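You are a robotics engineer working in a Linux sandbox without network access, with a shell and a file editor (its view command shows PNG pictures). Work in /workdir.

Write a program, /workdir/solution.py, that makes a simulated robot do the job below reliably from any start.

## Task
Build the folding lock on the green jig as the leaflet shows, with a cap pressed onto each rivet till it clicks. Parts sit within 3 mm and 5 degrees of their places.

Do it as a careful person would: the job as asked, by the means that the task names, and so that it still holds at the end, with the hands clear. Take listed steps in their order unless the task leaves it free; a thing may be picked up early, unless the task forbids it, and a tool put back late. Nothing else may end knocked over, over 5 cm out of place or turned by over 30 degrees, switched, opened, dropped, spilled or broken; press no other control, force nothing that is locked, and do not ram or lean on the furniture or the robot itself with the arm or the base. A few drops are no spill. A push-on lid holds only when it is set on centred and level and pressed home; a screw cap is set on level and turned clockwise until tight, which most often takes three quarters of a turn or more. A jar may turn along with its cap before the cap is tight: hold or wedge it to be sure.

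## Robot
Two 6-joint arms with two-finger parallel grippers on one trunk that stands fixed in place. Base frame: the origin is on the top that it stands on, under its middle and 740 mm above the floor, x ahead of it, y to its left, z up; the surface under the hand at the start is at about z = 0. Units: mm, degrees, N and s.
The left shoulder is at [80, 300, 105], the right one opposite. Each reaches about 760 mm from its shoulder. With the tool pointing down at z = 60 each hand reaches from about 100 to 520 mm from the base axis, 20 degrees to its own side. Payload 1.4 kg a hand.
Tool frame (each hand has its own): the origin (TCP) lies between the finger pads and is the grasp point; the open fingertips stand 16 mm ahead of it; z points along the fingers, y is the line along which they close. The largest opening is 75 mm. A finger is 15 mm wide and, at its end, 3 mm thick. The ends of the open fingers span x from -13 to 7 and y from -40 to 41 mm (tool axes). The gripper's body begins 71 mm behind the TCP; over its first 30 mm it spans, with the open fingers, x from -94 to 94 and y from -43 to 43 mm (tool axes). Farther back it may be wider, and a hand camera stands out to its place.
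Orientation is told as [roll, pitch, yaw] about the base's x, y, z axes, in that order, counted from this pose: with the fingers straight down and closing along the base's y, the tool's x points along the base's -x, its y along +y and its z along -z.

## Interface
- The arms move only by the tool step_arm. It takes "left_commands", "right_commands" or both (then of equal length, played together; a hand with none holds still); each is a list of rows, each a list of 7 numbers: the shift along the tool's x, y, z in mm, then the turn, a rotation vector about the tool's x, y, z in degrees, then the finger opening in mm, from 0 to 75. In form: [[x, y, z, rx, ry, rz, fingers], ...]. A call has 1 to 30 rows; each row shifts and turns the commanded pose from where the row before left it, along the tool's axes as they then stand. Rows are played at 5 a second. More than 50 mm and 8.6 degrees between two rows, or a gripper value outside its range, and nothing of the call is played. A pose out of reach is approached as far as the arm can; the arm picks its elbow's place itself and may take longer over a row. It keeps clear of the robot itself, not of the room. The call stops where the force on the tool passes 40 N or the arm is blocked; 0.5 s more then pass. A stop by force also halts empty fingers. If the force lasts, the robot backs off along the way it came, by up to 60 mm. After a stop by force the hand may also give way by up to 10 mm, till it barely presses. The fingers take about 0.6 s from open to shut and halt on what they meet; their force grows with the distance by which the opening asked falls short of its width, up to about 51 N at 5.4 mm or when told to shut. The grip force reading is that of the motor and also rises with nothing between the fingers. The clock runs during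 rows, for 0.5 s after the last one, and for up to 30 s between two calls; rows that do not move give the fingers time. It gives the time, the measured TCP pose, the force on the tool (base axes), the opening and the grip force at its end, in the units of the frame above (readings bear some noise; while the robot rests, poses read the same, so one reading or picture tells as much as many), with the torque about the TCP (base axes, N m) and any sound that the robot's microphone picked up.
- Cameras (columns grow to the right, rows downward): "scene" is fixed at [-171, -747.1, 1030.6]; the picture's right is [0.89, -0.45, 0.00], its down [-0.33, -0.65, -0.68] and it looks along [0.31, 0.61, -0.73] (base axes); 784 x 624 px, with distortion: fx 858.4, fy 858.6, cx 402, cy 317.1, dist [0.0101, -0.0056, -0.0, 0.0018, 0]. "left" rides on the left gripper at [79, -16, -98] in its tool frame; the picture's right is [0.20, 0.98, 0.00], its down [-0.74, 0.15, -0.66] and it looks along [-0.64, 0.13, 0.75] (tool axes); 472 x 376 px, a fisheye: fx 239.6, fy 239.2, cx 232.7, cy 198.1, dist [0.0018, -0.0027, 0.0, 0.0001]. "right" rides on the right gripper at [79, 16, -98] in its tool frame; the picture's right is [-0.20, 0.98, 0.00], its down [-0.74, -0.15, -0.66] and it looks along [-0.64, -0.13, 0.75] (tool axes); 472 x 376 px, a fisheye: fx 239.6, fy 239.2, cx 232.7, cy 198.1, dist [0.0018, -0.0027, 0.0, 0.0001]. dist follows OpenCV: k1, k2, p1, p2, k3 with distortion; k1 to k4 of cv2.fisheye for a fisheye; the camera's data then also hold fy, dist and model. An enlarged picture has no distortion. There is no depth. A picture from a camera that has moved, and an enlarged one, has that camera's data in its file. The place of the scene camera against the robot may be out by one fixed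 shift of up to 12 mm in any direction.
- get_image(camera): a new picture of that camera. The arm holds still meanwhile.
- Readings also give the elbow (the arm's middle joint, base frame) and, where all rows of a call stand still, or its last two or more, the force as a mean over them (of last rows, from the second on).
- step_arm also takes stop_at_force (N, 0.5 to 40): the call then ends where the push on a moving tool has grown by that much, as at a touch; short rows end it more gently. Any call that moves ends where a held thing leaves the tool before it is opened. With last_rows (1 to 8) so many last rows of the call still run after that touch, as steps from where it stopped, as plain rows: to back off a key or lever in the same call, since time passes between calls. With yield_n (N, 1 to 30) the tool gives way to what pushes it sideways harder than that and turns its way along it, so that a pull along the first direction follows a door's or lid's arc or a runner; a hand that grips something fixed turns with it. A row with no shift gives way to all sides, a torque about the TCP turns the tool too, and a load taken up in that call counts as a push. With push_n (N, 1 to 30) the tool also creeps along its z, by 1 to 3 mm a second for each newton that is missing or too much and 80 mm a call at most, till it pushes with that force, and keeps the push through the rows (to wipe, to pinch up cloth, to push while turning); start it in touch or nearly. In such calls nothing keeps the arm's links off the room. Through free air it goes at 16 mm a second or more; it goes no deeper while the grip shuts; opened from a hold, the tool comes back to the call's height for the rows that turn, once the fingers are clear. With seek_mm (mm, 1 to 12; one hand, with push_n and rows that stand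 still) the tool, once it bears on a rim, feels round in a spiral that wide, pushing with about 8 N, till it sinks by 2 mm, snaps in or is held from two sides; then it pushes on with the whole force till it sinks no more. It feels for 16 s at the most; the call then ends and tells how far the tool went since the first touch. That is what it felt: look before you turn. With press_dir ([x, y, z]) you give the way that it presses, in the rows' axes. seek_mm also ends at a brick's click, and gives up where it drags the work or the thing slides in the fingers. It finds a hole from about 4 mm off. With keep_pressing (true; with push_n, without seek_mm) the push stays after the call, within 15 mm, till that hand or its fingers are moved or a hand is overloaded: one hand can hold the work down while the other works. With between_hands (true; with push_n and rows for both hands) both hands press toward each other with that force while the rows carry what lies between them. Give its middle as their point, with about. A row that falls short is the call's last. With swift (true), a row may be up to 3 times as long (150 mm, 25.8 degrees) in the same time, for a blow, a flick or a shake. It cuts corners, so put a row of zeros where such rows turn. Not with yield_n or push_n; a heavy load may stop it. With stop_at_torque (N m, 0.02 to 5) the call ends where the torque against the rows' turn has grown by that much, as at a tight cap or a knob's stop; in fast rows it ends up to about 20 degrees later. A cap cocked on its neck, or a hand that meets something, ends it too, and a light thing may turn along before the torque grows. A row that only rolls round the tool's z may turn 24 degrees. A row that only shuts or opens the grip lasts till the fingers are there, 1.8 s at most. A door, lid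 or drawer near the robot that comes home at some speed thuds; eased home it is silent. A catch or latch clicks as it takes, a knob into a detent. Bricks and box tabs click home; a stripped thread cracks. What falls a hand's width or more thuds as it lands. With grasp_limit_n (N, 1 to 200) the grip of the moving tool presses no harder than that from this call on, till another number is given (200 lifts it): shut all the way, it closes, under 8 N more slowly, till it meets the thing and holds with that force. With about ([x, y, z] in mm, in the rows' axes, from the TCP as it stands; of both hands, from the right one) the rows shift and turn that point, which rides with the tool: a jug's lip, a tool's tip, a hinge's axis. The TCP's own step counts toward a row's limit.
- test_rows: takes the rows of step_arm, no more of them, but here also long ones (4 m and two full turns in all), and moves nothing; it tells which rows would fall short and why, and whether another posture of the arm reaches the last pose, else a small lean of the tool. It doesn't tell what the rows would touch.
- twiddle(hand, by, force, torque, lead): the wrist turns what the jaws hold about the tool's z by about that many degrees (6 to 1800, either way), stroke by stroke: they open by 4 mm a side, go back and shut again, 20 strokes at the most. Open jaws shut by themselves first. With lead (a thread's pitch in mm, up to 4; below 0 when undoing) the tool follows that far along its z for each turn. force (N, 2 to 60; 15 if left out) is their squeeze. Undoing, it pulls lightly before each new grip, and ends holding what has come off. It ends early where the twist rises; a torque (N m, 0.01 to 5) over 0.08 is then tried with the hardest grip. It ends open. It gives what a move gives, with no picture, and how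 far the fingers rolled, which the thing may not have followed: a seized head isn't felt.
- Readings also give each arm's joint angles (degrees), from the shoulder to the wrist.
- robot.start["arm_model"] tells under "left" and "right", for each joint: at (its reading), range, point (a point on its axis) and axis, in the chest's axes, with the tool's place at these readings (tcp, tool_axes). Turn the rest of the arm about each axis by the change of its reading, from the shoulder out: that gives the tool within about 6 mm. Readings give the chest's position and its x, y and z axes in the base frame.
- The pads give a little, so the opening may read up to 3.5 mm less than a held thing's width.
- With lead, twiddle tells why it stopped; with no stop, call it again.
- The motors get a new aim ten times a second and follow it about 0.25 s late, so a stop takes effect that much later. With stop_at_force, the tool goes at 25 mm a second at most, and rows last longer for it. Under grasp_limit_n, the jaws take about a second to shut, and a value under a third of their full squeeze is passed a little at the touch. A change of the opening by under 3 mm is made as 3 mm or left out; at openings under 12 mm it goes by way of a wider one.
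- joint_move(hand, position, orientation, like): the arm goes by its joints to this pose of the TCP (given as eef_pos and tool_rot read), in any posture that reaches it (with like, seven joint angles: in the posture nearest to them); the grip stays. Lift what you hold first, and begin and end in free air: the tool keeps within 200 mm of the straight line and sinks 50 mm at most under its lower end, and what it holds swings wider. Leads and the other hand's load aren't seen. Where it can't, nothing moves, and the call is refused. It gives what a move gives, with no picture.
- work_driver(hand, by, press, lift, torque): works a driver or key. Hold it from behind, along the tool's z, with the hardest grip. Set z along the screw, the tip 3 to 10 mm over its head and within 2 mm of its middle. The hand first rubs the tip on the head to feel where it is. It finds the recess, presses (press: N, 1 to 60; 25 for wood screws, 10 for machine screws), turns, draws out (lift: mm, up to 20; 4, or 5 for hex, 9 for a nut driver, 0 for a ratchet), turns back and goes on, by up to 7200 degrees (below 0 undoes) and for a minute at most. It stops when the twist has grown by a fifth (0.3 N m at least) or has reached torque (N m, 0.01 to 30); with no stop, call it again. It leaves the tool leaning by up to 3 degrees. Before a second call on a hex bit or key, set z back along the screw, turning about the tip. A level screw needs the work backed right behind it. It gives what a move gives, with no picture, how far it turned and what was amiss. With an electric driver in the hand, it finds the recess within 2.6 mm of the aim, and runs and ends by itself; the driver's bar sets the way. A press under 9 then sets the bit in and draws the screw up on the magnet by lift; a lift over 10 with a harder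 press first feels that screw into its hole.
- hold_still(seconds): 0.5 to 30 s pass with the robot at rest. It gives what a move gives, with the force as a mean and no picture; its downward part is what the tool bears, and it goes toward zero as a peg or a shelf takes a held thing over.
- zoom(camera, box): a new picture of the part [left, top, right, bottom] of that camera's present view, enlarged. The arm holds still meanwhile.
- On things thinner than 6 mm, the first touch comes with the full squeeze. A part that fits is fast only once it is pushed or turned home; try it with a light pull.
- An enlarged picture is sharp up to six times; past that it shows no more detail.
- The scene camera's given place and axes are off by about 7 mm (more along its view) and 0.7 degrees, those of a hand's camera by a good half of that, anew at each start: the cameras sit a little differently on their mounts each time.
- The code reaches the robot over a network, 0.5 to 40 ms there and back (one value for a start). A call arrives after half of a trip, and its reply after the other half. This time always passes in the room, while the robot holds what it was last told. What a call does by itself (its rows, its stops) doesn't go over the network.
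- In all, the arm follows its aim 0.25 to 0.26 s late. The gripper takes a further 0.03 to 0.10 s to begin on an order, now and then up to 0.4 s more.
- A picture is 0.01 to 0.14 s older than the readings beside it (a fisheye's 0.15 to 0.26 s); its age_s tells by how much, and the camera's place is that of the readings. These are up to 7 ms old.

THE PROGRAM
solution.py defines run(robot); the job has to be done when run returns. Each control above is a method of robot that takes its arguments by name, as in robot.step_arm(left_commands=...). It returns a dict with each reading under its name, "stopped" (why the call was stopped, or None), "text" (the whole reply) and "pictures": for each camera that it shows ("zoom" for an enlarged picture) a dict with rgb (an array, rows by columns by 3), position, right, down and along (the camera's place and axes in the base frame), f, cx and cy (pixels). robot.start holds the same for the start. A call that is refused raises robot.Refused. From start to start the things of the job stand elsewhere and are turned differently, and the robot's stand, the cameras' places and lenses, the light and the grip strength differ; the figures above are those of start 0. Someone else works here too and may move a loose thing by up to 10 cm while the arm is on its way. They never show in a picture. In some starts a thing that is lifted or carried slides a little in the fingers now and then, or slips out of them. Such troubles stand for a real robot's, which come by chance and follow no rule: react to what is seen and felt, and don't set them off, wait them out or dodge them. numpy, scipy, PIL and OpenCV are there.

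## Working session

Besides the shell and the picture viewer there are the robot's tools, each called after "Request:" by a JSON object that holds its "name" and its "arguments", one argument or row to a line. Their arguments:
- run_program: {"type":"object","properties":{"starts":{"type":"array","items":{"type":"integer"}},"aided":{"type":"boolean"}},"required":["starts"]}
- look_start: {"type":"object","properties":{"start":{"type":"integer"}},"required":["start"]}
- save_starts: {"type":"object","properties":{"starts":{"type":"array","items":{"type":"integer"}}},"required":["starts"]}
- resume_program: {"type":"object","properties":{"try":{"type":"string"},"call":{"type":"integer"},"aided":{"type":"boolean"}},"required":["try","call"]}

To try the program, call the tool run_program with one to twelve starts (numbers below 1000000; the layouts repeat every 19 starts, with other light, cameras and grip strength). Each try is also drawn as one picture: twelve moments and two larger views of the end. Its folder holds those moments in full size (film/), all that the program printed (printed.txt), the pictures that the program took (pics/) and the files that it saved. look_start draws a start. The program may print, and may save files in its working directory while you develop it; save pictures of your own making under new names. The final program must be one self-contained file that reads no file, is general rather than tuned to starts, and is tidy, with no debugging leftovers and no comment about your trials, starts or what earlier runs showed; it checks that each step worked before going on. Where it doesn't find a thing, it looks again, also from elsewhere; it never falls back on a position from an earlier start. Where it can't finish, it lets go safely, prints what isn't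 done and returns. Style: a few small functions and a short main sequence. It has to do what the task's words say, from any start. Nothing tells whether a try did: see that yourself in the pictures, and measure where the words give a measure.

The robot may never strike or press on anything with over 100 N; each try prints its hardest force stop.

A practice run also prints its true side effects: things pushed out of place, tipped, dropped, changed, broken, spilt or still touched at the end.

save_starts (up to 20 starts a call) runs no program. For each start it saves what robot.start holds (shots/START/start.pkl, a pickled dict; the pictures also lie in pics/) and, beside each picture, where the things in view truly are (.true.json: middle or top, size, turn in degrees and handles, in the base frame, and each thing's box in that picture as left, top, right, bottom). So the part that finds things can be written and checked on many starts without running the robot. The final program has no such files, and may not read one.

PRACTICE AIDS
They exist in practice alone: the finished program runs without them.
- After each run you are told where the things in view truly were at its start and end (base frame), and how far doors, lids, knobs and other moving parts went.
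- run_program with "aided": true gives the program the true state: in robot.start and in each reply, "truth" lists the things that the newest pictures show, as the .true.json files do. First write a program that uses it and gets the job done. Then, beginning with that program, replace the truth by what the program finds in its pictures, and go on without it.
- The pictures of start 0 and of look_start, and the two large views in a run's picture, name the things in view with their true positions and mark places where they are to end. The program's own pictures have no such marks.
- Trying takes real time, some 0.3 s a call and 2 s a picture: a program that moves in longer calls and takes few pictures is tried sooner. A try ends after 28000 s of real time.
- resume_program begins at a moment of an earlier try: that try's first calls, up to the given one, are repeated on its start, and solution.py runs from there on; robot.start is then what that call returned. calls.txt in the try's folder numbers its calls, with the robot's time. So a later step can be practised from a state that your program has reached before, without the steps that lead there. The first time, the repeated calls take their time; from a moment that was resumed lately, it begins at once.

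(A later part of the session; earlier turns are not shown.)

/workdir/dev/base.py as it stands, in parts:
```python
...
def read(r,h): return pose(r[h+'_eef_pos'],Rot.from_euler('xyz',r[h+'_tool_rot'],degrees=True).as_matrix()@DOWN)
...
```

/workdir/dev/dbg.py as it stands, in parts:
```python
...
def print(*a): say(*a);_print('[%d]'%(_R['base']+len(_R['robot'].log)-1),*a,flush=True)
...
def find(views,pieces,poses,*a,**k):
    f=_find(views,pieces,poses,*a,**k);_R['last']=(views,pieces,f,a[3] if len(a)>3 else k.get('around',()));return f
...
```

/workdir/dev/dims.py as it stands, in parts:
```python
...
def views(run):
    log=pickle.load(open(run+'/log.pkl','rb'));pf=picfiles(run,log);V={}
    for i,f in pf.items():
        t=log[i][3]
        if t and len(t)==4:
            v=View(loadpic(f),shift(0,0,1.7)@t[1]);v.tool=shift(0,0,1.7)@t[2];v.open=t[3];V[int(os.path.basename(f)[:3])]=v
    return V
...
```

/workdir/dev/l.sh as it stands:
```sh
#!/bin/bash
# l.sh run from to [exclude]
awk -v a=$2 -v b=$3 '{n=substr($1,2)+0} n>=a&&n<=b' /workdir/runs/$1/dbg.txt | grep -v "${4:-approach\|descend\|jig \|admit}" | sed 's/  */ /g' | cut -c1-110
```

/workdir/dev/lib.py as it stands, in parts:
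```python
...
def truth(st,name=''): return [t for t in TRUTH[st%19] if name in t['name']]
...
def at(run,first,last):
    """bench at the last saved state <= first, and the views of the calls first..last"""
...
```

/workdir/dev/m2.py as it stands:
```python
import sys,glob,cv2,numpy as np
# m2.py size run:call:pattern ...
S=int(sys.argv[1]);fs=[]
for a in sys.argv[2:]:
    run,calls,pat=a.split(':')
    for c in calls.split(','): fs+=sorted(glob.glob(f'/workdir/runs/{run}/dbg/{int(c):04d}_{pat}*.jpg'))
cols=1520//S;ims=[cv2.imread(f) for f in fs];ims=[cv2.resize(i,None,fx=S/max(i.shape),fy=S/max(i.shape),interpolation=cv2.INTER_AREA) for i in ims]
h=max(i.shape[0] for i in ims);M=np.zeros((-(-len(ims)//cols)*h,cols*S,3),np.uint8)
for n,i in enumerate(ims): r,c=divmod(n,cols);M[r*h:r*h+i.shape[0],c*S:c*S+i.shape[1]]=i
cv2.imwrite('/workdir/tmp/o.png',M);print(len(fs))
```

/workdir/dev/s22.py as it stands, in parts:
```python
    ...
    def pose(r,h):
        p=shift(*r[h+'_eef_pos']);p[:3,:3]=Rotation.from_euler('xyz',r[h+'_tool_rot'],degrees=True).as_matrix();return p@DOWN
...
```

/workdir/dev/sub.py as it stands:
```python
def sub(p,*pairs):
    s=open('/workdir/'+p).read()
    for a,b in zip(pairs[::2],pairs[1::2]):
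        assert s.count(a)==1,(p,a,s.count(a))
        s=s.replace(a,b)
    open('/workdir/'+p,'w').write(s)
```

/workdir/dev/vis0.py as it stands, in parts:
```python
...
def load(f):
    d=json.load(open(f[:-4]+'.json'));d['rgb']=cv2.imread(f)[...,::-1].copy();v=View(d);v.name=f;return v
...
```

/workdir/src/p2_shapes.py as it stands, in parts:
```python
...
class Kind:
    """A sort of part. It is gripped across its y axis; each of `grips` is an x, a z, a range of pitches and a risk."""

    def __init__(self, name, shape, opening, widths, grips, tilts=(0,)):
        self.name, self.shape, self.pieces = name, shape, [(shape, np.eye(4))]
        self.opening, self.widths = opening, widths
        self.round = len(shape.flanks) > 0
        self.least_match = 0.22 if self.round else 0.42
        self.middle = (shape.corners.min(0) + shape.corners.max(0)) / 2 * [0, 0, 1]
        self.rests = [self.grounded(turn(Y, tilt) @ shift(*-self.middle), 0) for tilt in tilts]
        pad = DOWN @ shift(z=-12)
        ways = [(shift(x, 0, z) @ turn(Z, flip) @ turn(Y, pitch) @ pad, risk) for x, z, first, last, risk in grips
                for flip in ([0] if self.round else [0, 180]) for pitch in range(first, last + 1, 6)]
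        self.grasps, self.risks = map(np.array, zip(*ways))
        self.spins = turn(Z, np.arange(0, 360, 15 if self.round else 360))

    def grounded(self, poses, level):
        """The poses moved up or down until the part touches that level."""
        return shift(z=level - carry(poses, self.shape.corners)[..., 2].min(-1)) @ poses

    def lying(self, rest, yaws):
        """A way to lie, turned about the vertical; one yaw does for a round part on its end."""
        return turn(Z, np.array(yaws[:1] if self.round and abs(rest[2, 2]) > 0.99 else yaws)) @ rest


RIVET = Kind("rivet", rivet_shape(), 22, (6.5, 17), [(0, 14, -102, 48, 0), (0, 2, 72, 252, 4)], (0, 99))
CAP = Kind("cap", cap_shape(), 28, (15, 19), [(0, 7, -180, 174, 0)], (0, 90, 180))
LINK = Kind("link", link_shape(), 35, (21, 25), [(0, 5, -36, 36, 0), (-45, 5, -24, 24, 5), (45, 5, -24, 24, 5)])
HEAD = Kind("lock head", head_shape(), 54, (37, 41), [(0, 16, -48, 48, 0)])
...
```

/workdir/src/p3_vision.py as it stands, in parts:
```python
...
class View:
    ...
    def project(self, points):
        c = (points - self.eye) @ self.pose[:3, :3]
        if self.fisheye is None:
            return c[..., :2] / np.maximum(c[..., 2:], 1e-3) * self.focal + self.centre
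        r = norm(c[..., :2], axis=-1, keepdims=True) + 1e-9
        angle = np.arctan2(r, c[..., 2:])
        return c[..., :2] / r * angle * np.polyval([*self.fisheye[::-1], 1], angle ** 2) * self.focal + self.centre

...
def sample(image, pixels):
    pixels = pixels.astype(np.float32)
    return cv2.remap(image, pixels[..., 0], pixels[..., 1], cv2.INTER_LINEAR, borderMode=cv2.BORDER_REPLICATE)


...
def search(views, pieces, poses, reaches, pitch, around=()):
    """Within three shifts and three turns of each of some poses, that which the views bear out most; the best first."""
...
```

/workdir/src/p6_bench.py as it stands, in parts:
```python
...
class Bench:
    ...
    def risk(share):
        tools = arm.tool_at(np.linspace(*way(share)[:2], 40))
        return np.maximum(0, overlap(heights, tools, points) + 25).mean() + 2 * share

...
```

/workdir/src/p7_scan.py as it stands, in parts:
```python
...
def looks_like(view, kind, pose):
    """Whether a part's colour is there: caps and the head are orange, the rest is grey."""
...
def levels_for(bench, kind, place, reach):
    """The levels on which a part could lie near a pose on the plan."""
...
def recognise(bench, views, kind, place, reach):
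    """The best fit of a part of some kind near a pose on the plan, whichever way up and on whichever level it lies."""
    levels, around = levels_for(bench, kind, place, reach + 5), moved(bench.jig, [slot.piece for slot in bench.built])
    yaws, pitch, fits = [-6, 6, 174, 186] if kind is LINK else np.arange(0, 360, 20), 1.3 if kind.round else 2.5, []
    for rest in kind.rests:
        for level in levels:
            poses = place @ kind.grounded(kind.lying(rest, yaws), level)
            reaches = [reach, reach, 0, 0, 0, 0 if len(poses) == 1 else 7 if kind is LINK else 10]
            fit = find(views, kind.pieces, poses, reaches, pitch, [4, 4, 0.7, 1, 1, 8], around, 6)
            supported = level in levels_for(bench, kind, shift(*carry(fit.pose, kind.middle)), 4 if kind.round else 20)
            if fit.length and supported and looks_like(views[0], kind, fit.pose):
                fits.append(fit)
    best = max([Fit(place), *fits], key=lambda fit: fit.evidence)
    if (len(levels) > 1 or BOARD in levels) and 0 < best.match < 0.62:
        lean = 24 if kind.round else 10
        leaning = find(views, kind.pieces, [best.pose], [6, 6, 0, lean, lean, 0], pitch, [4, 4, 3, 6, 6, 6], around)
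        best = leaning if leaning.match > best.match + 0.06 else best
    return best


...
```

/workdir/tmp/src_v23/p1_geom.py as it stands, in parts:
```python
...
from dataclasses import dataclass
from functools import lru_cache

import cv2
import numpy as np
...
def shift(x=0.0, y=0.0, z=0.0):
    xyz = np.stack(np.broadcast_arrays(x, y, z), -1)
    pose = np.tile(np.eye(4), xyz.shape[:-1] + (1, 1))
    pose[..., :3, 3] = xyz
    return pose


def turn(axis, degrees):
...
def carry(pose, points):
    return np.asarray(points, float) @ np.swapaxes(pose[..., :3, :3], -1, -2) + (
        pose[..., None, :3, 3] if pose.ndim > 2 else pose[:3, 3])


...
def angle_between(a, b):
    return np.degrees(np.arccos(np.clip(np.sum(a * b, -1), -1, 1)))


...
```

```bash
cd /workdir && dev/l.sh 026_start82 1030 1200 "approach\|descend\|jig \|admit" | head -90; grep -h "push" runs/02[2-6]*/dbg.txt | grep -v "push 3:" | wc -l
```

```text
[1033] seat rivet 2 OK 0.46 74 [-0.15 -0.1 0.1 -0.26 0.34 -0. ]
[1035] seat rivet 3 OK 0.50 92 [-0.03 0.05 0.05 0.2 0.16 -0.03]
[1037] seat rivet 4 OK 0.66 58 [-0.05 0. 0.07 -0.11 0.14 -0. ]
[1039] seat rivet 5 OK 0.57 81 [ 0.05 0.07 0.08 0.2 -0.12 0. ]
[1041] seat link 1 OK 0.88 314 [-0.26 0.58 0.2 -0.06 0.04 -0.2 ]
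[1043] seat link 3 OK 0.69 291 [ 0.08 0.23 -0.09 -0.2 -0.49 -0.47]
[1045] seat link 5 OK 0.68 279 [-0.19 -0.38 -0.04 1.04 -0.07 0.03]
[1047] seat link 2 OK 0.81 536 [ 0.45 -0.22 0.35 0.57 -0.12 -0.48]
[1049] seat link 4 OK 0.74 394 [ 0.42 -0.01 -0.56 -0.18 0.24 -0.06]
[1051] seat link 6 OK 0.73 436 [-0.06 -0.04 0.03 -1.63 0.17 0.06]
[1054] seat lock head OK 0.80 406 [ 0.58 -0.3 -0.69 -0.92 -0.25 0.11]
[1056] seat cap 1 OK 0.94 81 [ 0.01 -0.05 -0.01 -0.28 -0.03 0.02]
[1059] seat rivet 6 OK 0.49 59 [ 0.1 -0.06 0.03 -0.13 -0.2 0.01]
[1059] inspect 14 faulty []
[1059] pick right cap [ 280.89 -176.34 14.12] tilt 0 ypr [106. -30. 0.]
[1062] examine 0.80 [ 0.35 0.48 -0.12 0.35 -0.42 0.53]
[1067] hold 0.76 w16.8 [-1.74 -0.31 2.26 -0.01 -0.33 0.02]
[1067] BUILD right cap 2 ypr [ 88. -30. -0.] t=1654 real 1818
[1070] hold 0.67 w16.8 [-0.83 -0.09 1.05 -0.02 -0.23 0.03]
[1076] hold 0.61 w16.8 [-0.19 0.02 0.29 0.01 -0.27 -0.02]
[1078] push 3: gap 3.2 [ 0.24 -1.06] [0.7, 0.4, 4.4] w16.8
[1079] push 10: gap 1.5 [-0.36 -1.31] [-0.1, -2.6, 9.2] w16.8
[1080] push 15: gap 0.1 [-2.09 -0.8 ] [0.6, -0.5, 16.4] w16.8
[1081] push 20: gap -1.3 [-2.49 -1.3 ] [-1.4, -2.5, 19.9] w16.8
[1082] push 25: gap -10.1 [-4.38 -5.97] [-3.4, -3.1, 22.7] w16.8
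[1087] seat cap 2 OK 0.32 95 [-0.08 0.11 -0.02 -0.01 0.13 0. ]
[1087] fingertips
[1093] push 8: gap -15.9 [ -5.94 -10.69] [0.2, 1.1, 6.4] w0.0
[1094] push 16: gap -18.1 [ -6.22 -11.15] [-1.5, -3.3, 11.8] w0.0
[1095] push 24: gap -20.6 [ -7.68 -11.28] [-3.3, -5.9, 18.7] w0.0
[1096] push 30: gap -25.8 [ -8.65 -13.24] [-1.1, -2.6, 26.7] w0.0
[1103] Not done: cap 2 is on its rivet but was not heard to click.
[1103] pick right cap [ 364.28 -212.65 14.15] tilt 0 ypr [-76. 6. 0.]
[1105] examine 0.85 [ 0.94 -0.7 0.37 -0.88 -0.06 -1.17]
[1113] hold 0.84 w16.6 [-0.86 0.02 1.41 0.08 -0.58 0.03]
[1113] down right [190. -10. 0.] tilt 0 ypr [-30. 7. 0.]
[1115] hold 0.85 w16.6 [-0.13 -0.06 0.19 0. -0.14 0. ]
[1121] pick left cap [190. -10. 6.3] tilt 0 ypr [45. 12. 0.]
[1124] examine 0.94 [ 1.98 0.12 -1.05 0.26 -0.19 -1.21]
[1133] hold 0.92 w16.8 [-0.03 0.63 0.18 -0.01 -0.4 -0. ]
[1133] BUILD left cap 3 ypr [88. 13. -0.] t=1755 real 1996
[1136] hold 0.87 w16.8 [-0.01 -0.05 0.11 -0.01 0.02 -0.01]
[1140] hold 0.89 w16.8 [-0.02 0.05 0.01 0.01 0.11 0. ]
[1142] push 3: gap 5.7 [ 1.99 -0.77] [4.6, -0.3, 6.2] w16.8
[1149] hold 0.90 w16.8 [-0. -0.01 -0.03 -0.01 -0.14 -0. ]
[1151] push 3: gap 0.6 [-0.23 1.06] [-1.0, -0.8, 2.3] w16.8
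[1152] push 10: gap -0.1 [-0.1 2.14] [-0.1, 0.8, 9.3] w16.8
[1153] push 15: gap -1.4 [-0.44 2. ] [2.5, 0.5, 14.6] snap w16.8
[1156] pick right cap [ 227.77 -207.96 14.85] tilt 1 ypr [-92. 17. -1.]
[1159] examine 0.91 [ 0.65 -1.22 -0.4 0.13 -0.51 -0.34]
[1165] hold 0.81 w16.6 [-0.27 -0.03 0.45 -0.13 -0.23 -0.12]
[1165] BUILD right cap 4 ypr [-47. 18. -0.] t=1796 real 2060
[1168] hold 0.70 w16.6 [-0.22 -0.04 0.31 -0. -0.24 -0. ]
[1174] hold 0.84 w16.6 [ 0.05 -0. -0. -0.01 0.25 -0.01]
[1176] push 3: gap -1.2 [ 0.85 -1.69] [1.2, 1.2, 2.2] w16.6
[1177] push 10: gap -3.8 [ 0.66 -2.72] [-0.5, 0.2, 8.8] w16.6
[1178] push 15: gap -5.9 [ 0.59 -3.63] [-0.8, -0.6, 12.3] snap w16.6
[1181] pick right cap [374.45 -64.64 5.5 ] tilt 1 ypr [95. -0. -1.]
[1183] examine 0.65 [-0.31 0.62 -0.14 -0.55 0.68 6.21]
[1193] hold 0.72 w16.8 [-1.57 -0.13 2.08 -0. -1.17 -0. ]
[1193] down right [200. 10. 0.] tilt 0 ypr [-15. 0. -0.]
[1195] hold 0.80 w16.8 [-0.28 -0.04 0.35 -0.01 -0.28 -0.01]
[1200] pick left cap [200. 10. 6.3] tilt 0 ypr [45. 12. 0.]
180
```

```bash
cd /workdir && cat > dev/caps.py <<'E'
import glob,re,sys
rows=[]
for d in sorted(glob.glob('/workdir/runs/'+(sys.argv[1] if len(sys.argv)>1 else '0*'))):
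    try: L=open(d+'/dbg.txt').read().split('\n')
    except: continue
    if int(d.split('/')[-1][:3])<19: continue
    cur=None
    for l in L:
        m=re.match(r'\[(\d+)\] BUILD (\w+) (cap \d) ypr (\[.*?\])',l)
        if m: cur=dict(run=d.split('/')[-1],call=m[1],cap=m[3],ypr=m[4],p=[],seat='');rows.append(cur);continue
        if re.match(r'\[\d+\] (BUILD|pick|down|inspect|scan)',l): cur=None
        if cur:
            m=re.search(r'push (\d+): gap (-?[\d.]+).*?\] \[.*?, .*?, (-?[\d.]+)\] (.*) w',l)
            if m: cur['p'].append((int(m[1]),float(m[2]),float(m[3]),'S' if 'snap' in m[4] or 'click' in m[4] else ''))
            m=re.search(r'seat.* (OK|BAD) ([\d.]+)',l)
            if m: cur['seat']+=m[1]+m[2]+' '
            if 'fingertips' in l: cur['seat']+='FT '
import numpy as np
print(len(rows))
g3=[[p for p in r['p'] if p[0]==3] for r in rows]
last=np.array([g[-1][1] for g in g3 if g]);print('gap at 3N accepted',np.percentile(last,[0,5,25,50,75,90,95,99,100]))
print('rejected',sorted(p[1] for g in g3 for p in g[:-1]))
from collections import Counter
print(Counter(next((p[0] for p in r['p'] if p[3]),None) for r in rows))
for r,g in zip(rows,g3):
    if r['seat'] or (g and g[-1][1]>2.2) or len(g)>1: print(r['run'],r['call'],r['cap'],r['ypr'],' '.join('%d:%.1f%s'%(p[0],p[1],p[3]) for p in r['p']),r['seat'])
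E
python3 dev/caps.py
```

```text
102
gap at 3N accepted [-2.6 -1.4 -0.6 -0.1  0.6  1.1  1.9  3.2  3.3]
rejected [3.9, 4.0, 4.1, 4.1, 4.3, 4.4, 4.8, 4.8, 5.7, 5.8, 6.0, 6.1, 6.3, 7.6]
Counter({15: 69, 20: 20, 16: 4, 10: 3, None: 3, 30: 2, 24: 1})
020_start38 631 cap 6 [29. -0.  0.] 3:-0.8 10:-1.3 15:-2.6S OK0.88 OK0.89 OK0.71 BAD0.82 OK0.88 OK0.77 OK0.94 OK0.91 OK0.93 BAD0.65 OK0.69 OK0.93 OK0.94 
021_start58 607 cap 1 [-105.    7.   -0.] 3:5.8 3:6.0 3:6.3 3:0.8 10:-1.0 15:-2.1 20:-3.8S 
021_start58 757 cap 5 [150.  13.   0.] 3:-0.7 10:-3.1 15:-4.6 20:-6.9S OK0.73 OK0.84 OK0.74 OK0.68 OK0.92 OK0.63 OK0.58 OK0.63 OK0.78 OK0.79 OK0.96 OK0.77 OK0.76 
021_start58 921 cap 6 [90.  7.  0.] 3:-1.0 10:-2.3 15:-3.1 20:-4.9S OK0.82 OK0.74 OK0.77 OK0.70 OK0.80 OK0.65 OK0.77 OK0.59 OK0.81 OK0.95 OK0.71 OK0.93 OK0.80 
021_start62 1059 cap 1 [89.  7. -0.] 3:4.8 3:1.7 10:0.7 15:-1.1S 
021_start62 1095 cap 2 [-45.  18.   0.] 3:3.9 3:-0.0 10:-1.8 15:-3.4S 
021_start62 1185 cap 5 [149.  13.   0.] 3:4.8 3:-1.0 10:-2.8 15:-4.7S 
021_start62 1249 cap 6 [-61.   7.   0.] 3:1.1 10:-0.2 15:-1.7S OK0.81 OK0.60 OK0.72 OK0.74 OK0.76 OK0.64 OK0.57 OK0.58 OK0.80 OK0.91 OK0.85 OK0.77 OK0.85 
023_start66 990 cap 2 [-59.  18.   0.] 3:7.6 3:2.6 10:-0.1S 
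023_start66 1050 cap 3 [76. 13.  0.] 3:-0.9 8:-2.6 16:-5.2S OK0.92 FT 
023_start66 1140 cap 6 [151.  13.   0.] 3:-0.6 10:-1.6 15:-3.1S OK0.83 OK0.85 OK0.84 OK0.77 OK0.81 OK0.69 OK0.75 OK0.68 OK0.68 OK0.93 OK0.73 OK0.90 OK0.72 
023_start67 693 cap 1 [88. 13.  0.] 3:3.3 10:2.4 15:1.1S 
023_start67 741 cap 3 [-77.  18.   0.] 3:-0.4 8:-3.6 16:-6.0 24:-9.9 30:-16.5S OK0.88 FT 
023_start67 863 cap 6 [-62.   7.   0.] 3:-0.7 10:-2.4 15:-3.8S OK0.80 OK0.86 OK0.71 OK0.76 OK0.96 OK0.68 OK0.64 OK0.71 OK0.61 OK0.88 OK0.79 OK0.88 OK0.80 
023_start68 598 cap 3 [-60.  12.  -0.] 3:0.1 8:-0.9 16:-3.4 24:-5.8S OK0.85 FT 
023_start68 787 cap 6 [15.  7.  0.] 3:-0.3 10:-1.4 15:-1.7 20:-2.8S OK0.68 OK0.80 OK0.65 OK0.71 OK0.93 OK0.80 OK0.93 OK0.71 OK0.54 OK0.82 OK0.94 OK0.89 OK0.76 
023_start69 767 cap 1 [90.  7.  0.] 3:2.4 10:0.3S 
023_start69 792 cap 2 [ 60. -16.  -0.] 3:4.3 3:4.0 3:4.1 3:1.1 10:-2.0 15:-2.8 20:-4.4S 
023_start69 840 cap 3 [165.  19.   0.] 3:0.2 8:-1.3 16:-3.9 24:-7.1 30:-13.0 OK0.91 FT 
023_start69 965 cap 6 [150.   7.   0.] 3:-0.6 10:-1.8 15:-2.9S OK0.78 OK0.67 OK0.77 OK0.83 OK0.87 OK0.63 OK0.79 OK0.58 OK0.81 OK0.95 OK0.79 OK0.91 OK0.92 
023_start70 620 cap 3 [-54.   7.   0.] 3:0.4 8:-0.7 16:-2.8S OK0.86 FT 
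023_start70 877 cap 6 [36.  7. -0.] 3:-0.5 10:-1.6 15:-2.9S OK0.92 OK0.72 OK0.75 OK0.81 OK0.82 OK0.89 OK0.95 OK0.93 OK0.90 OK0.84 OK0.80 OK0.89 OK0.83 
023_start72 579 cap 1 [89.  7. -0.] 3:3.2 10:1.7 15:0.4S 
023_start72 631 cap 3 [-31. -10.   0.] 3:-1.1 8:-0.7 16:-2.5S OK0.68 FT 
023_start72 718 cap 6 [-61.   7.   0.] 3:0.9 10:-0.6 15:-1.8S OK0.71 OK0.92 OK0.75 OK0.78 OK0.69 OK0.83 OK0.85 OK0.92 OK0.76 OK0.76 OK0.64 OK0.59 OK0.81 
023_start73 1069 cap 1 [-64.  18.   0.] 3:4.1 3:6.1 3:1.1 10:-0.3 15:-1.5 20:-3.2S 
023_start73 1141 cap 3 [146.   7.   0.] 3:0.1 8:-1.2 16:-3.4S OK0.89 FT 
023_start73 1209 cap 5 [-79.   7.   0.] 3:4.4 3:-1.8 10:-2.9 15:-3.6 20:-4.8S 
023_start73 1276 cap 6 [-79.   7.   0.] 3:0.3 10:-0.4 15:-1.8S OK0.74 OK0.63 OK0.65 OK0.61 OK0.73 OK0.95 OK0.68 OK0.92 OK0.95 OK0.71 OK0.61 OK0.83 OK0.84 
023_start75 628 cap 3 [-47.  18.  -0.] 3:0.1 8:-1.7 16:-3.4 24:-4.9 30:-11.7S OK0.90 FT 
023_start75 750 cap 6 [-137.   13.   -0.] 3:-0.1 10:-2.1 15:-3.6S OK0.64 OK0.64 OK0.83 OK0.60 OK0.60 OK0.89 OK0.79 OK0.92 OK0.76 OK0.79 OK0.84 OK0.70 OK0.91 
026_start78 1172 cap 6 [-44.   6.   0.] 3:-0.1 10:-0.9 15:-1.4 20:-2.7S OK0.66 OK0.96 OK0.68 OK0.58 OK0.48 OK0.49 OK0.74 OK0.69 OK0.85 OK0.69 OK0.64 OK0.75 OK0.71 
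026_start79 819 cap 6 [151.   6.  -0.] 3:-1.3 10:-2.1 15:-3.1S OK0.77 BAD0.53 OK0.55 OK0.62 OK0.75 OK0.93 OK0.78 OK0.75 OK0.61 OK0.78 OK0.75 OK0.90 OK0.76 OK0.74 
026_start81 821 cap 6 [-61.   7.   0.] 3:-1.4 10:-2.6 15:-3.2 20:-4.7S OK0.69 OK0.86 OK0.75 OK0.79 OK0.95 OK0.74 OK0.67 OK0.76 OK0.75 OK0.71 OK0.85 OK0.73 OK0.78 
026_start82 923 cap 2 [-137.   19.   -0.]  OK0.58 OK0.57 OK0.62 OK0.52 OK0.89 OK0.71 OK0.71 OK0.73 OK0.75 OK0.46 OK0.75 OK0.82 OK0.93 
026_start82 1067 cap 2 [ 88. -30.  -0.] 3:3.2 10:1.5 15:0.1 20:-1.3 25:-10.1 8:-15.9 16:-18.1 24:-20.6 30:-25.8 OK0.32 FT 
026_start82 1133 cap 3 [88. 13. -0.] 3:5.7 3:0.6 10:-0.1 15:-1.4S 
026_start82 1271 cap 6 [163.  13.   0.] 3:0.0 10:-1.9 15:-3.4S OK0.87 OK0.76 OK0.67 OK0.60 OK0.67 OK0.23 OK0.93 OK0.81 OK0.82 OK0.81 OK0.96 OK0.80 OK0.71 
026_start83 1380 cap 6 [-42.   7.   0.] 3:0.6 10:-0.6 15:-1.8S OK0.82 OK0.80 OK0.82 OK0.74 OK0.87 OK0.82 OK0.75 OK0.94 OK0.91 OK0.76 OK0.79 OK0.94 OK0.80 
```

```bash
cd /workdir && dev/l.sh 026_start76 0 1400 "approach\|descend\|jig \|seat\|push\|hold\|admit cap\|admit link\|admit lock" | head -90; python3 dev/m2.py 380 026_start76:548,746:exam
```

```text
[120] inspect 0 faulty []
[139] admit rivet [ 242.33 -225.06 22.09] tilt 0 0.64
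[139] admit rivet [ 318.15 -290.5 21.59] tilt 0 0.57
[139] admit rivet [ 279.23 -268.61 21.98] tilt 0 0.53
[139] admit rivet [ 301.77 -174.26 21.93] tilt 0 0.53
[139] admit rivet [ 413.36 -110.64 21.6 ] tilt 0 0.38
[175] admit rivet [126.78 166.6 22.01] tilt 24 0.32
[175] scan missing [0, 0, 0, 0] real 428
[175] put aside [('rivet', array([127., 167., 22.]))]
[175] pick left rivet [126.78 166.6 22.01] tilt 24 ypr [44. 13. 6.]
[177] examine 0.00 [ -4.41 -7.66 -7.73 -20.28 12.21 2.19]
[177] Trouble: a rivet is no longer where it was
[224] inspect 0 faulty []
[243] admit rivet [ 279.89 -269.69 22.03] tilt 0 0.54
[243] admit rivet [ 243.11 -226.06 21.96] tilt 0 0.53
[243] admit rivet [ 302.51 -175.32 21.95] tilt 0 0.51
[243] admit rivet [ 318.69 -291.55 21.91] tilt 0 0.50
[243] admit rivet [ 414.07 -111.01 21.66] tilt 0 0.45
[279] admit rivet [207.11 167.27 34.36] tilt 5 0.29
[279] scan missing [0, 0, 0, 0] real 647
[279] put aside [('rivet', array([207., 167., 34.]))]
[279] pick right rivet [207.11 167.27 34.36] tilt 5 ypr [-43. 20. 4.]
[282] examine 0.31 [ 0.34 0.6 -3.13 -1.9 -3.3 -0.16]
[288] Trouble: the rivet is not between the fingers
[339] inspect 0 faulty []
[359] admit rivet [ 243.63 -226.9 21.88] tilt 0 0.61
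[359] admit rivet [ 280.46 -270.68 21.84] tilt 0 0.60
[359] admit rivet [ 303.2 -176.14 22.11] tilt 0 0.56
[359] admit rivet [ 319.41 -292.63 21.7 ] tilt 0 0.44
[359] admit rivet [ 413.46 -111.71 21.38] tilt 0 0.44
[396] admit rivet [273.48 -91.48 6.35] tilt 100 0.24
[396] scan missing [0, 0, 0, 0] real 854
[396] pick right rivet [ 303.2 -176.14 22.11] tilt 0 ypr [139. 18. -0.]
[399] examine 0.55 [-0.5 1.14 -0.26 0.25 0.4 1.53]
[404] BUILD right rivet 1 ypr [149. 19. -0.] t=798 real 871
[420] pick right rivet [ 319.41 -292.63 21.7 ] tilt 0 ypr [106. 6. -0.]
[422] examine 0.49 [-0.56 0.1 -0.06 0.43 0.03 1.34]
[427] down right [170. -20. 0.] tilt 0 ypr [-30. 6. -0.]
[434] pick left rivet [170. -20. 12.43] tilt 0 ypr [30. 6. 0.]
[437] examine 0.45 [-1.92 -0.26 0.17 0.39 -0.2 0.78]
[444] BUILD left rivet 2 ypr [-136. 7. -0.] t=856 real 926
[459] pick right rivet [ 280.46 -270.68 21.84] tilt 0 ypr [-105. 6. 0.]
[462] examine 0.47 [ 0.07 -0.38 -0.17 -0.09 0.19 1.28]
[471] BUILD right rivet 3 ypr [-46. 6. 0.] t=896 real 960
[487] pick right rivet [ 243.63 -226.9 21.88] tilt 0 ypr [-93. 18. -0.]
[489] examine 0.61 [-0.34 0.16 -0.21 -0.04 -0.01 -3.41]
[494] BUILD right rivet 4 ypr [-46. 18. 0.] t=924 real 987
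[516] pick right rivet [ 413.46 -111.71 21.38] tilt 0 ypr [124. 6. -0.]
[518] examine 0.51 [ 1.03 0.7 0.3 -0.04 0.19 -0.05]
[525] BUILD right rivet 5 ypr [-31. 6. 0.] t=963 real 1026
[546] pick right rivet [273.48 -91.48 6.35] tilt 100 ypr [114. 10. -0.]
[548] examine 0.21 [ 6.42 -2.31 12.47 -0.89 -99.77 0.79]
[548] Trouble: a rivet is no longer where it was
[606] inspect 5 faulty []
[667] scan missing [1, 0, 1, 0] real 1273
[667] Trouble: there is no rivet within reach
[728] inspect 5 faulty []
[743] admit rivet [277.5 -95.7 13.37] tilt 21 0.46
[743] scan missing [0, 0, 0, 0] real 1410
[743] pick right rivet [277.5 -95.7 13.37] tilt 21 ypr [ 57. -25. -14.]
[746] examine 0.21 [ -6.68 -4.14 5.67 -21.18 84.66 46.61]
[746] Trouble: a rivet is no longer where it was
[804] inspect 5 faulty []
[818] admit rivet [275.66 -94.48 12.98] tilt 21 0.34
[818] scan missing [0, 0, 0, 0] real 1558
[818] pick right rivet [275.66 -94.48 12.98] tilt 21 ypr [-64. 17. -10.]
[821] examine 0.79 [ 0.82 -0.89 2.08 -0.38 0.12 1.32]
[827] BUILD right rivet 6 ypr [-31. 36. 0.] t=1548 real 1572
[843] pick left link [254.79 439.07 18.84] tilt 1 ypr [90. 0. -1.]
[846] examine 0.62 [-0.33 -0.39 2.35 1.75 0.58 0.13]
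[851] BUILD left link 1 ypr [-73. -0. -0.] t=1579 real 1601
[852] INJECT link [333. 221. 82.] built 6
[853] Trouble: injected
[854] Trouble: the link is not between the fingers
[914] inspect 6 faulty []
[927] scan missing [0, 0, 1, 0] real 1753
[927] pick left link [397.93 439.15 19.45] tilt 1 ypr [ 90. -25. 1.]
[929] examine 0.51 [-0.32 -0.94 0.65 -0.37 0.67 -0.36]
[935] BUILD left link 1 ypr [-73. -25. 0.] t=1753 real 1763
[951] pick left link [207.52 439.02 22.6 ] tilt 0 ypr [90. -0. 0.]
[953] examine 0.71 [-0.42 0.51 -1.47 1.22 0.9 -0. ]
[962] BUILD left link 3 ypr [-73. -1. -0.] t=1789 real 1795
[977] pick left link [350.47 439.15 19.63] tilt 0 ypr [91. 6. -0.]
[979] examine 0.57 [-0.78 -0.19 1.4 0.88 0.68 -0.51]
[984] BUILD left link 5 ypr [-73. 6. -0.] t=1820 real 1825
[1005] pick left link [447.23 439.29 17.71] tilt 1 ypr [-90. -0. 1.]
[1007] examine 0.72 [-0.3 -0.4 2.85 -0.87 -1.1 0.03]
[1014] BUILD left link 2 ypr [-110. -1. -0.] t=1855 real 1862
[1030] pick left link [333.49 220.77 5.51] tilt 0 ypr [-24. -6. -0.]
[1032] examine 0.45 [-0.51 1. -1.81 2.19 0.98 0.8 ]
2
```

View /workdir/tmp/o.png

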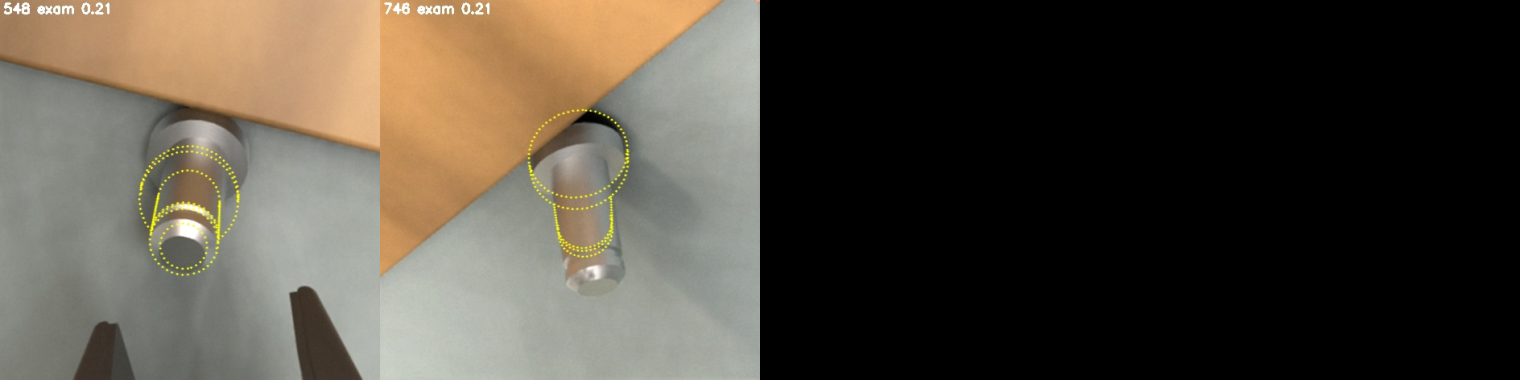

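```bash
cd /workdir && cp -r src tmp/src_v24 && cat dev/t4.py dev/sub.py; python3 - <<'E'
import pickle
T=pickle.load(open('dev/truth.pkl','rb'))
for s in range(19):
    odd=[(t['name'],t['centre'],t['tilt']) for t in T[s] if any(k in t['name'] for k in('steel','cap','black','head')) and min(abs(t['tilt']-a) for a in(0,90,99,180))>3]
    print(s,odd)
E
```

```text
exec(open('dev/lib.py').read())
from multiprocessing import Pool
Zs=pickle.load(open('tmp/zooms.pkl','rb'))
rng=np.random.default_rng(0)
def cls(z):
    r=[t for t in z['T'] if 'steel' in t[0]]
    if r: return 'stand' if r[0][3]<20 else 'lie'
    return 'cap' if any('cap' in t[0] for t in z['T']) else 'none'
N=dict(stand=25,lie=130,cap=20,none=110)
sel=[]
for c,n in N.items():
    some=[z for z in Zs if cls(z)==c];sel+=[some[i] for i in rng.permutation(len(some))[:n]]
def mk(z):
    v=View(dict(z['pic'],rgb=cv2.imdecode(z['pic']['rgb'],1)),z['pose'],moved(z['tool'],[*fingers(z['opening']),(PALM,shift(-40))]))
    b=Bench.__new__(Bench);b.jig=z['jig'];b.boards=[(TRAY[0][0],p) for p in z['boards']];b.built=[SLOTS[i] for i in z['built']];b.loose=[];b.tall=TRUNK
    return v,b
def one(n):
    z=sel[n];v,b=mk(z);f=recognise(b,[v],RIVET,shift(*z['spot'][:2]),12 if z['exam'] else 15)
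    r=[t for t in z['T'] if 'steel' in t[0]];m=carry(f.pose,RIVET.middle)
    t=min(r,key=lambda t:norm(t[1]-m)) if r else None
    return dict(n=n,c=cls(z),match=f.match,length=f.length,pose=f.pose,err=norm((t[1]-m)[:2]) if r else -1,tilt=angle_between(f.pose[:3,2],np.array([0,0,1])),ttilt=t[3] if r else 0,dyaw=(heading(f.pose[:3,2])-t[2])%360 if r else 0)
if __name__=='__main__':
    with Pool(2) as p: R=p.map(one,range(len(sel)),4)
    pickle.dump(R,open('tmp/t4.pkl','wb'))
    for c in N:
        r=[x for x in R if x['c']==c];m=np.array([x['match'] for x in r])
        print(c,len(r),'match pct',np.percentile(m,[0,5,15,50,85,95,100]),'' if c in('cap','none') else ('err',np.percentile([x['err'] for x in r],[50,85,95,100]),'wrong',sum(x['err']>5 or abs(x['tilt']-x['ttilt'])>25 for x in r)))
    bad=sorted([x for x in R if x['c'] in('lie','stand')],key=lambda x:x['match']-(x['err']>6.5 or abs(x['tilt']-x['ttilt'])>25))[:15]+sorted([x for x in R if x['c'] in('none','cap')],key=lambda x:-x['match'])[:10]
    ims=[]
    for x in bad:
        v,b=mk(sel[x['n']]);im=overlay(v,[(RIVET.pieces,x['pose'],())],1);im=cv2.resize(im,(300,300),interpolation=cv2.INTER_AREA)
        cv2.putText(im,'%d %s %.2f e%.1f'%(x['n'],x['c'],x['match'],x['err']),(4,16),0,.55,(255,255,255),2);ims.append(im)
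    sheet(ims,'tmp/o.png',5)
def sub(p,*pairs):
    s=open('/workdir/'+p).read()
    for a,b in zip(pairs[::2],pairs[1::2]):
        assert s.count(a)==1,(p,a,s.count(a))
        s=s.replace(a,b)
    open('/workdir/'+p,'w').write(s)
0 [('steel rivet', [274.0, -98.0, 14.0], 22)]
1 []
2 []
3 []
4 [('orange lock head', [472.0, -316.0, 25.0], 10)]
5 []
6 [('orange lock head', [546.0, -203.0, 20.0], 11)]
7 []
8 []
9 []
10 []
11 [('orange lock head', [496.0, -341.0, 20.0], 11)]
12 []
13 []
14 []
15 []
16 [('orange lock head', [527.0, -328.0, 24.0], 11)]
17 []
18 []
```

```bash
cd /workdir && export OMP_NUM_THREADS=1 OPENBLAS_NUM_THREADS=1 && python3 dev/t4.py && python3 - <<'E'
exec(open('dev/sub.py').read())
sub('src/p2_shapes.py',
'''    """A sort of part. It is gripped across its y axis; each of `grips` is an x, a z, a range of pitches and a risk."""

    def __init__(self, name, shape, opening, widths, grips, tilts=(0,)):''',
'''    """A sort of part. It is gripped across its y axis; each of `grips` is an x, a z, a range of pitches and a risk.
    It lies pitched by one of `tilts`, or else leans on an edge, turned by one of `leans`."""

    def __init__(self, name, shape, opening, widths, grips, tilts=(0,), leans=()):''',
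'''        self.rests = [self.grounded(turn(Y, tilt) @ shift(*-self.middle), 0) for tilt in tilts]
''','''        self.rests, self.leans = ([self.grounded(way @ shift(*-self.middle), 0) for way in ways] for ways in (turn(Y, tilts), leans))
''',
'(0, 2, 72, 252, 4)], (0, 99))','(0, 2, 72, 252, 4)], (0, 99), turn(Y, [22]))',
'(0, 90, 180))','(0, 90, 180), turn(Y, [28, 152]))',
'(45, 5, -24, 24, 5)])','(45, 5, -24, 24, 5)], leans=turn(X, [-30, 30]))')
sub('src/p7_scan.py',
'''    for rest in kind.rests:
        for level in levels:
            poses = place @ kind.grounded(kind.lying(rest, yaws), level)
            reaches = [reach, reach, 0, 0, 0, 0 if len(poses) == 1 else 7 if kind is LINK else 10]
            fit = find(views, kind.pieces, poses, reaches, pitch, [4, 4, 0.7, 1, 1, 8], around, 6)
            supported = level in levels_for(bench, kind, shift(*carry(fit.pose, kind.middle)), 4 if kind.round else 20)
            if fit.length and supported and looks_like(views[0], kind, fit.pose):
                fits.append(fit)
''','''    for rest, level in [*product(kind.rests, levels), *product(kind.leans, sorted(levels)[:-1][:1])]:
        poses = place @ kind.grounded(kind.lying(rest, yaws), level)
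        reaches = [reach, reach, 0, 0, 0, 0 if len(poses) == 1 else 7 if kind is LINK else 10]
        fit = find(views, kind.pieces, poses, reaches, pitch, [4, 4, 0.7, 1, 1, 8], around, 6)
        supported = level in levels_for(bench, kind, shift(*carry(fit.pose, kind.middle)), 4 if kind.round else 20)
        if fit.length and supported and looks_like(views[0], kind, fit.pose):
            fits.append(fit)
''')
sub('src/p1_geom.py','from functools import lru_cache\n','from functools import lru_cache\nfrom itertools import product\n')
E
python3 dev/t4.py
cat > dev/t7.py <<'E'
exec(open('dev/lib.py').read())
def test(run,first,last,key,kind,tpos,lim=22):
    b,vs=at(run,first,last);out=[]
    for v in vs:
        if not v.zoomed: continue
        p=carry(b.W,tpos);u=v.project(p[None])[0];h=np.array(v.rgb.shape[1::-1])
        if (abs(u/h-.5)>.3).any(): continue
        f=recognise(b,[v],kind,shift(*p[:2]+[3,-3])@turn(Z,0 if kind.round else key),15 if kind.round else 12)
        print(run,v.i,'%.2f'%f.match,carry(f.pose,kind.middle)-p,'tilt %.0f'%angle_between(f.pose[:3,2],np.array([0,0,1])))
test('026_start76',121,825,0,RIVET,[274,-98,14])
E
python3 dev/t7.py
```

```text
stand 25 match pct [0.34 0.39 0.44 0.48 0.58 0.64 0.67] ('err', array([0.96, 1.59, 1.85, 2.17]), 'wrong', np.int64(0))
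lie 89 match pct [0.23 0.29 0.34 0.41 0.54 0.59 0.66] ('err', array([1.54, 2.89, 3.72, 4.33]), 'wrong', np.int64(0))
cap 20 match pct [0.   0.   0.   0.   0.15 0.16 0.23] 
none 110 match pct [0.   0.   0.   0.   0.   0.17 0.19] 
stand 25 match pct [0.34 0.39 0.44 0.48 0.58 0.64 0.67] ('err', array([0.96, 1.59, 1.85, 2.17]), 'wrong', np.int64(0))
lie 89 match pct [0.23 0.29 0.34 0.41 0.54 0.59 0.66] ('err', array([1.54, 2.89, 3.72, 4.33]), 'wrong', np.int64(0))
cap 20 match pct [0.   0.   0.   0.   0.15 0.16 0.23] 
none 110 match pct [0.   0.   0.   0.   0.   0.17 0.19] 
026_start76 131 0.22 [ 1.23  4.03 -1.62] tilt 1
026_start76 236 0.21 [ 1.01  3.75 -7.52] tilt 99
026_start76 353 0.25 [-1.78  2.74 -7.66] tilt 99
026_start76 548 0.23 [ 1.18  2.65 -1.6 ] tilt 0
026_start76 614 0.23 [ 0.56  3.13 -7.43] tilt 99
026_start76 735 0.26 [ 2.37  1.52 -1.29] tilt 1
026_start76 746 0.21 [ 4.75  0.68 -7.28] tilt 99
026_start76 811 0.21 [ 0.47  3.35 -7.39] tilt 99
026_start76 821 0.21 [ 1.57 -4.04 -1.54] tilt 1
```

```bash
cd /workdir && export OMP_NUM_THREADS=1 OPENBLAS_NUM_THREADS=1 && cat >> dev/t7.py <<'E'
E
python3 - <<'E'
src=open('dev/t7.py').read().split("test('026")[0];exec(src)
_f=find
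def find(views,pieces,*a,**k):
    f=_f(views,pieces,*a,**k);kind=RIVET
    inside = carry(f.pose, kind.middle + 0.8 * (kind.shape.corners - kind.middle))
    logs = np.log(sample(views[0].rgb, views[0].project(inside)[None])[0] + 4.0)
    print('    %.2f %.0f ev %.1f tilt %.0f'%(f.match,f.length,f.evidence,angle_between(f.pose[:3,2],np.array([0,0,1]))),np.percentile(np.ptp(logs,axis=1),[25,50,75]));return f
test('026_start76',121,825,0,RIVET,[274,-98,14])
E
```

```text
    0.22 151 ev 10.3 tilt 1 [0.06 0.1  0.17]
    0.19 220 ev 8.6 tilt 99 [0.05 0.06 0.11]
026_start76 131 0.22 [ 1.23  4.03 -1.62] tilt 1
    0.20 175 ev 9.5 tilt 1 [0.06 0.1  0.21]
    0.21 180 ev 10.8 tilt 99 [0.06 0.1  0.22]
026_start76 236 0.21 [ 1.01  3.75 -7.52] tilt 99
    0.15 278 ev 0.7 tilt 1 [0.05 0.11 0.31]
    0.25 243 ev 24.5 tilt 99 [0.05 0.07 0.18]
026_start76 353 0.25 [-1.78  2.74 -7.66] tilt 99
    0.23 134 ev 10.4 tilt 0 [0.06 0.08 0.13]
    0.18 221 ev 6.0 tilt 99 [0.05 0.09 0.55]
026_start76 548 0.23 [ 1.18  2.65 -1.6 ] tilt 0
    0.21 154 ev 9.3 tilt 1 [0.05 0.1  0.16]
    0.23 177 ev 13.7 tilt 99 [0.05 0.08 0.13]
026_start76 614 0.23 [ 0.56  3.13 -7.43] tilt 99
    0.26 171 ev 19.1 tilt 1 [0.05 0.06 0.12]
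    0.20 214 ev 11.8 tilt 99 [0.03 0.05 0.51]
026_start76 735 0.26 [ 2.37  1.52 -1.29] tilt 1
    0.15 240 ev 0.1 tilt 0 [0.06 0.13 0.31]
    0.21 134 ev 8.4 tilt 99 [0.07 0.22 0.39]
026_start76 746 0.21 [ 4.75  0.68 -7.28] tilt 99
    0.18 170 ev 5.0 tilt 1 [0.06 0.11 0.21]
    0.21 186 ev 11.1 tilt 99 [0.06 0.09 0.17]
026_start76 811 0.21 [ 0.47  3.35 -7.39] tilt 99
    0.21 121 ev 7.1 tilt 1 [0.05 0.06 0.1 ]
    0.16 56 ev 0.4 tilt 99 [0.05 0.06 0.26]
026_start76 821 0.21 [ 1.57 -4.04 -1.54] tilt 1
```

```bash
cd /workdir && export OMP_NUM_THREADS=1 OPENBLAS_NUM_THREADS=1 && sed -i "s/'026_start76',121/'026_start76',175/" dev/t7.py && python3 dev/t7.py
```

```text
026_start76 236 0.35 [ 1.7  -0.39  0.1 ] tilt 21
026_start76 353 0.46 [ 1.45 -1.02 -0.14] tilt 21
026_start76 548 0.42 [ 1.23 -0.81  0.23] tilt 21
026_start76 614 0.34 [ 1.2  -0.49  0.1 ] tilt 21
026_start76 735 0.47 [ 2.67 -1.66  0.  ] tilt 21
026_start76 746 0.39 [ 1.63 -0.08 -0.26] tilt 21
026_start76 811 0.34 [ 0.86 -0.7  -0.03] tilt 21
026_start76 821 0.76 [ 1.63 -0.31  0.95] tilt 21
```

```bash
cd /workdir && for k in cap link rivet lock; do echo $k; grep -h "seat $k" runs/02[1-6]*/dbg.txt | sed 's/lock head/lock h/' | awk '{print $6,$5}' | sort -n | awk '{a[NR]=$0} END{for(i=1;i<=14;i++) printf "%s, ",a[i]; print " n=" NR, a[int(NR/2)]}'; done; grep -H "seat.*BAD" runs/02[1-6]*/dbg.txt | sed 's/  */ /g' | cut -c6-120 | head -40; python3 - <<'E'
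import glob,re,numpy as np
G={}
for f in glob.glob('/workdir/runs/02[1-6]*/dbg.txt'):
    cur=None
    for l in open(f):
        m=re.match(r'\[\d+\] BUILD \w+ (\w+)',l)
        if m: cur=m[1]
        m=re.search(r'push 3: gap (-?[\d.]+)',l)
        if m: G.setdefault(cur,[]).append(float(m[1]))
for k,g in G.items():
    g=np.sort(g);print(k,len(g),np.percentile(g,[0,5,50]),g[g>1.2])
E
```

```text
cap
0.23 OK, 0.32 OK, 0.61 OK, 0.68 OK, 0.68 OK, 0.68 OK, 0.69 OK, 0.69 OK, 0.70 OK, 0.71 OK, 0.71 OK, 0.71 OK, 0.71 OK, 0.73 OK,  n=106 0.84 OK
link
0.48 OK, 0.49 OK, 0.52 OK, 0.53 BAD, 0.53 OK, 0.54 OK, 0.54 OK, 0.55 OK, 0.55 OK, 0.56 OK, 0.56 OK, 0.56 OK, 0.56 OK, 0.56 OK,  n=418 0.71 OK
rivet
0.08 BAD, 0.08 BAD, 0.12 BAD, 0.12 BAD, 0.13 BAD, 0.18 BAD, 0.25 OK, 0.26 OK, 0.26 OK, 0.28 OK, 0.29 OK, 0.29 OK, 0.29 OK, 0.29 OK,  n=558 0.55 OK
lock
0.60 OK, 0.64 OK, 0.69 OK, 0.70 OK, 0.71 OK, 0.72 OK, 0.75 OK, 0.75 OK, 0.76 OK, 0.76 OK, 0.77 OK, 0.77 OK, 0.77 OK, 0.78 OK,  n=47 0.80 OK
023_start71/dbg.txt:[766] seat rivet 5 BAD 0.08 83 [-0.24 -0.68 -0.03 0.1 0.06 0. ]
023_start71/dbg.txt:[788] seat rivet 5 BAD 0.13 145 [-0.09 -0.26 0.01 -0.2 -0.03 0. ]
023_start71/dbg.txt:[930] seat rivet 4 BAD 0.08 85 [-0.97 0.15 0.01 -0.15 -0.16 0. ]
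023_start71/dbg.txt:[950] seat rivet 4 BAD 0.12 104 [-0.17 0.25 -0.05 0.14 0.06 0. ]
023_start71/dbg.txt:[1127] seat rivet 3 BAD 0.12 182 [-0.56 -0.3 -0.01 -0.21 -0.17 0.01]
023_start71/dbg.txt:[1132] seat rivet 3 BAD 0.18 130 [-0.03 -0.03 -0. 0.03 -0.04 0.01]
026_start79/dbg.txt:[839] seat link 5 BAD 0.53 312 [ 4.01 0.33 -0.11 -0.51 -0.04 0.16]
rivet 166 [-2.1 -1.6 -0.2] [1.9 2.3 3.1 3.2 3.7 3.7 3.9 4.  4.1 4.2 4.3 4.3 4.4 4.4]
link 132 [-1.5   -1.245  0.   ] [ 1.3  1.3  1.3  1.4  1.4  1.4  1.4  1.5  1.6  1.6  1.7  1.7  1.7  1.8
  2.3  2.8  3.2 11.1 17.6]
lock 16 [0.    0.075 0.7  ] []
cap 109 [-2.6 -1.4  0. ] [1.7 1.9 2.4 2.6 3.2 3.2 3.3 3.9 4.  4.1 4.1 4.3 4.4 4.8 4.8 5.7 5.8 6.
 6.1 6.3 7.6]
```

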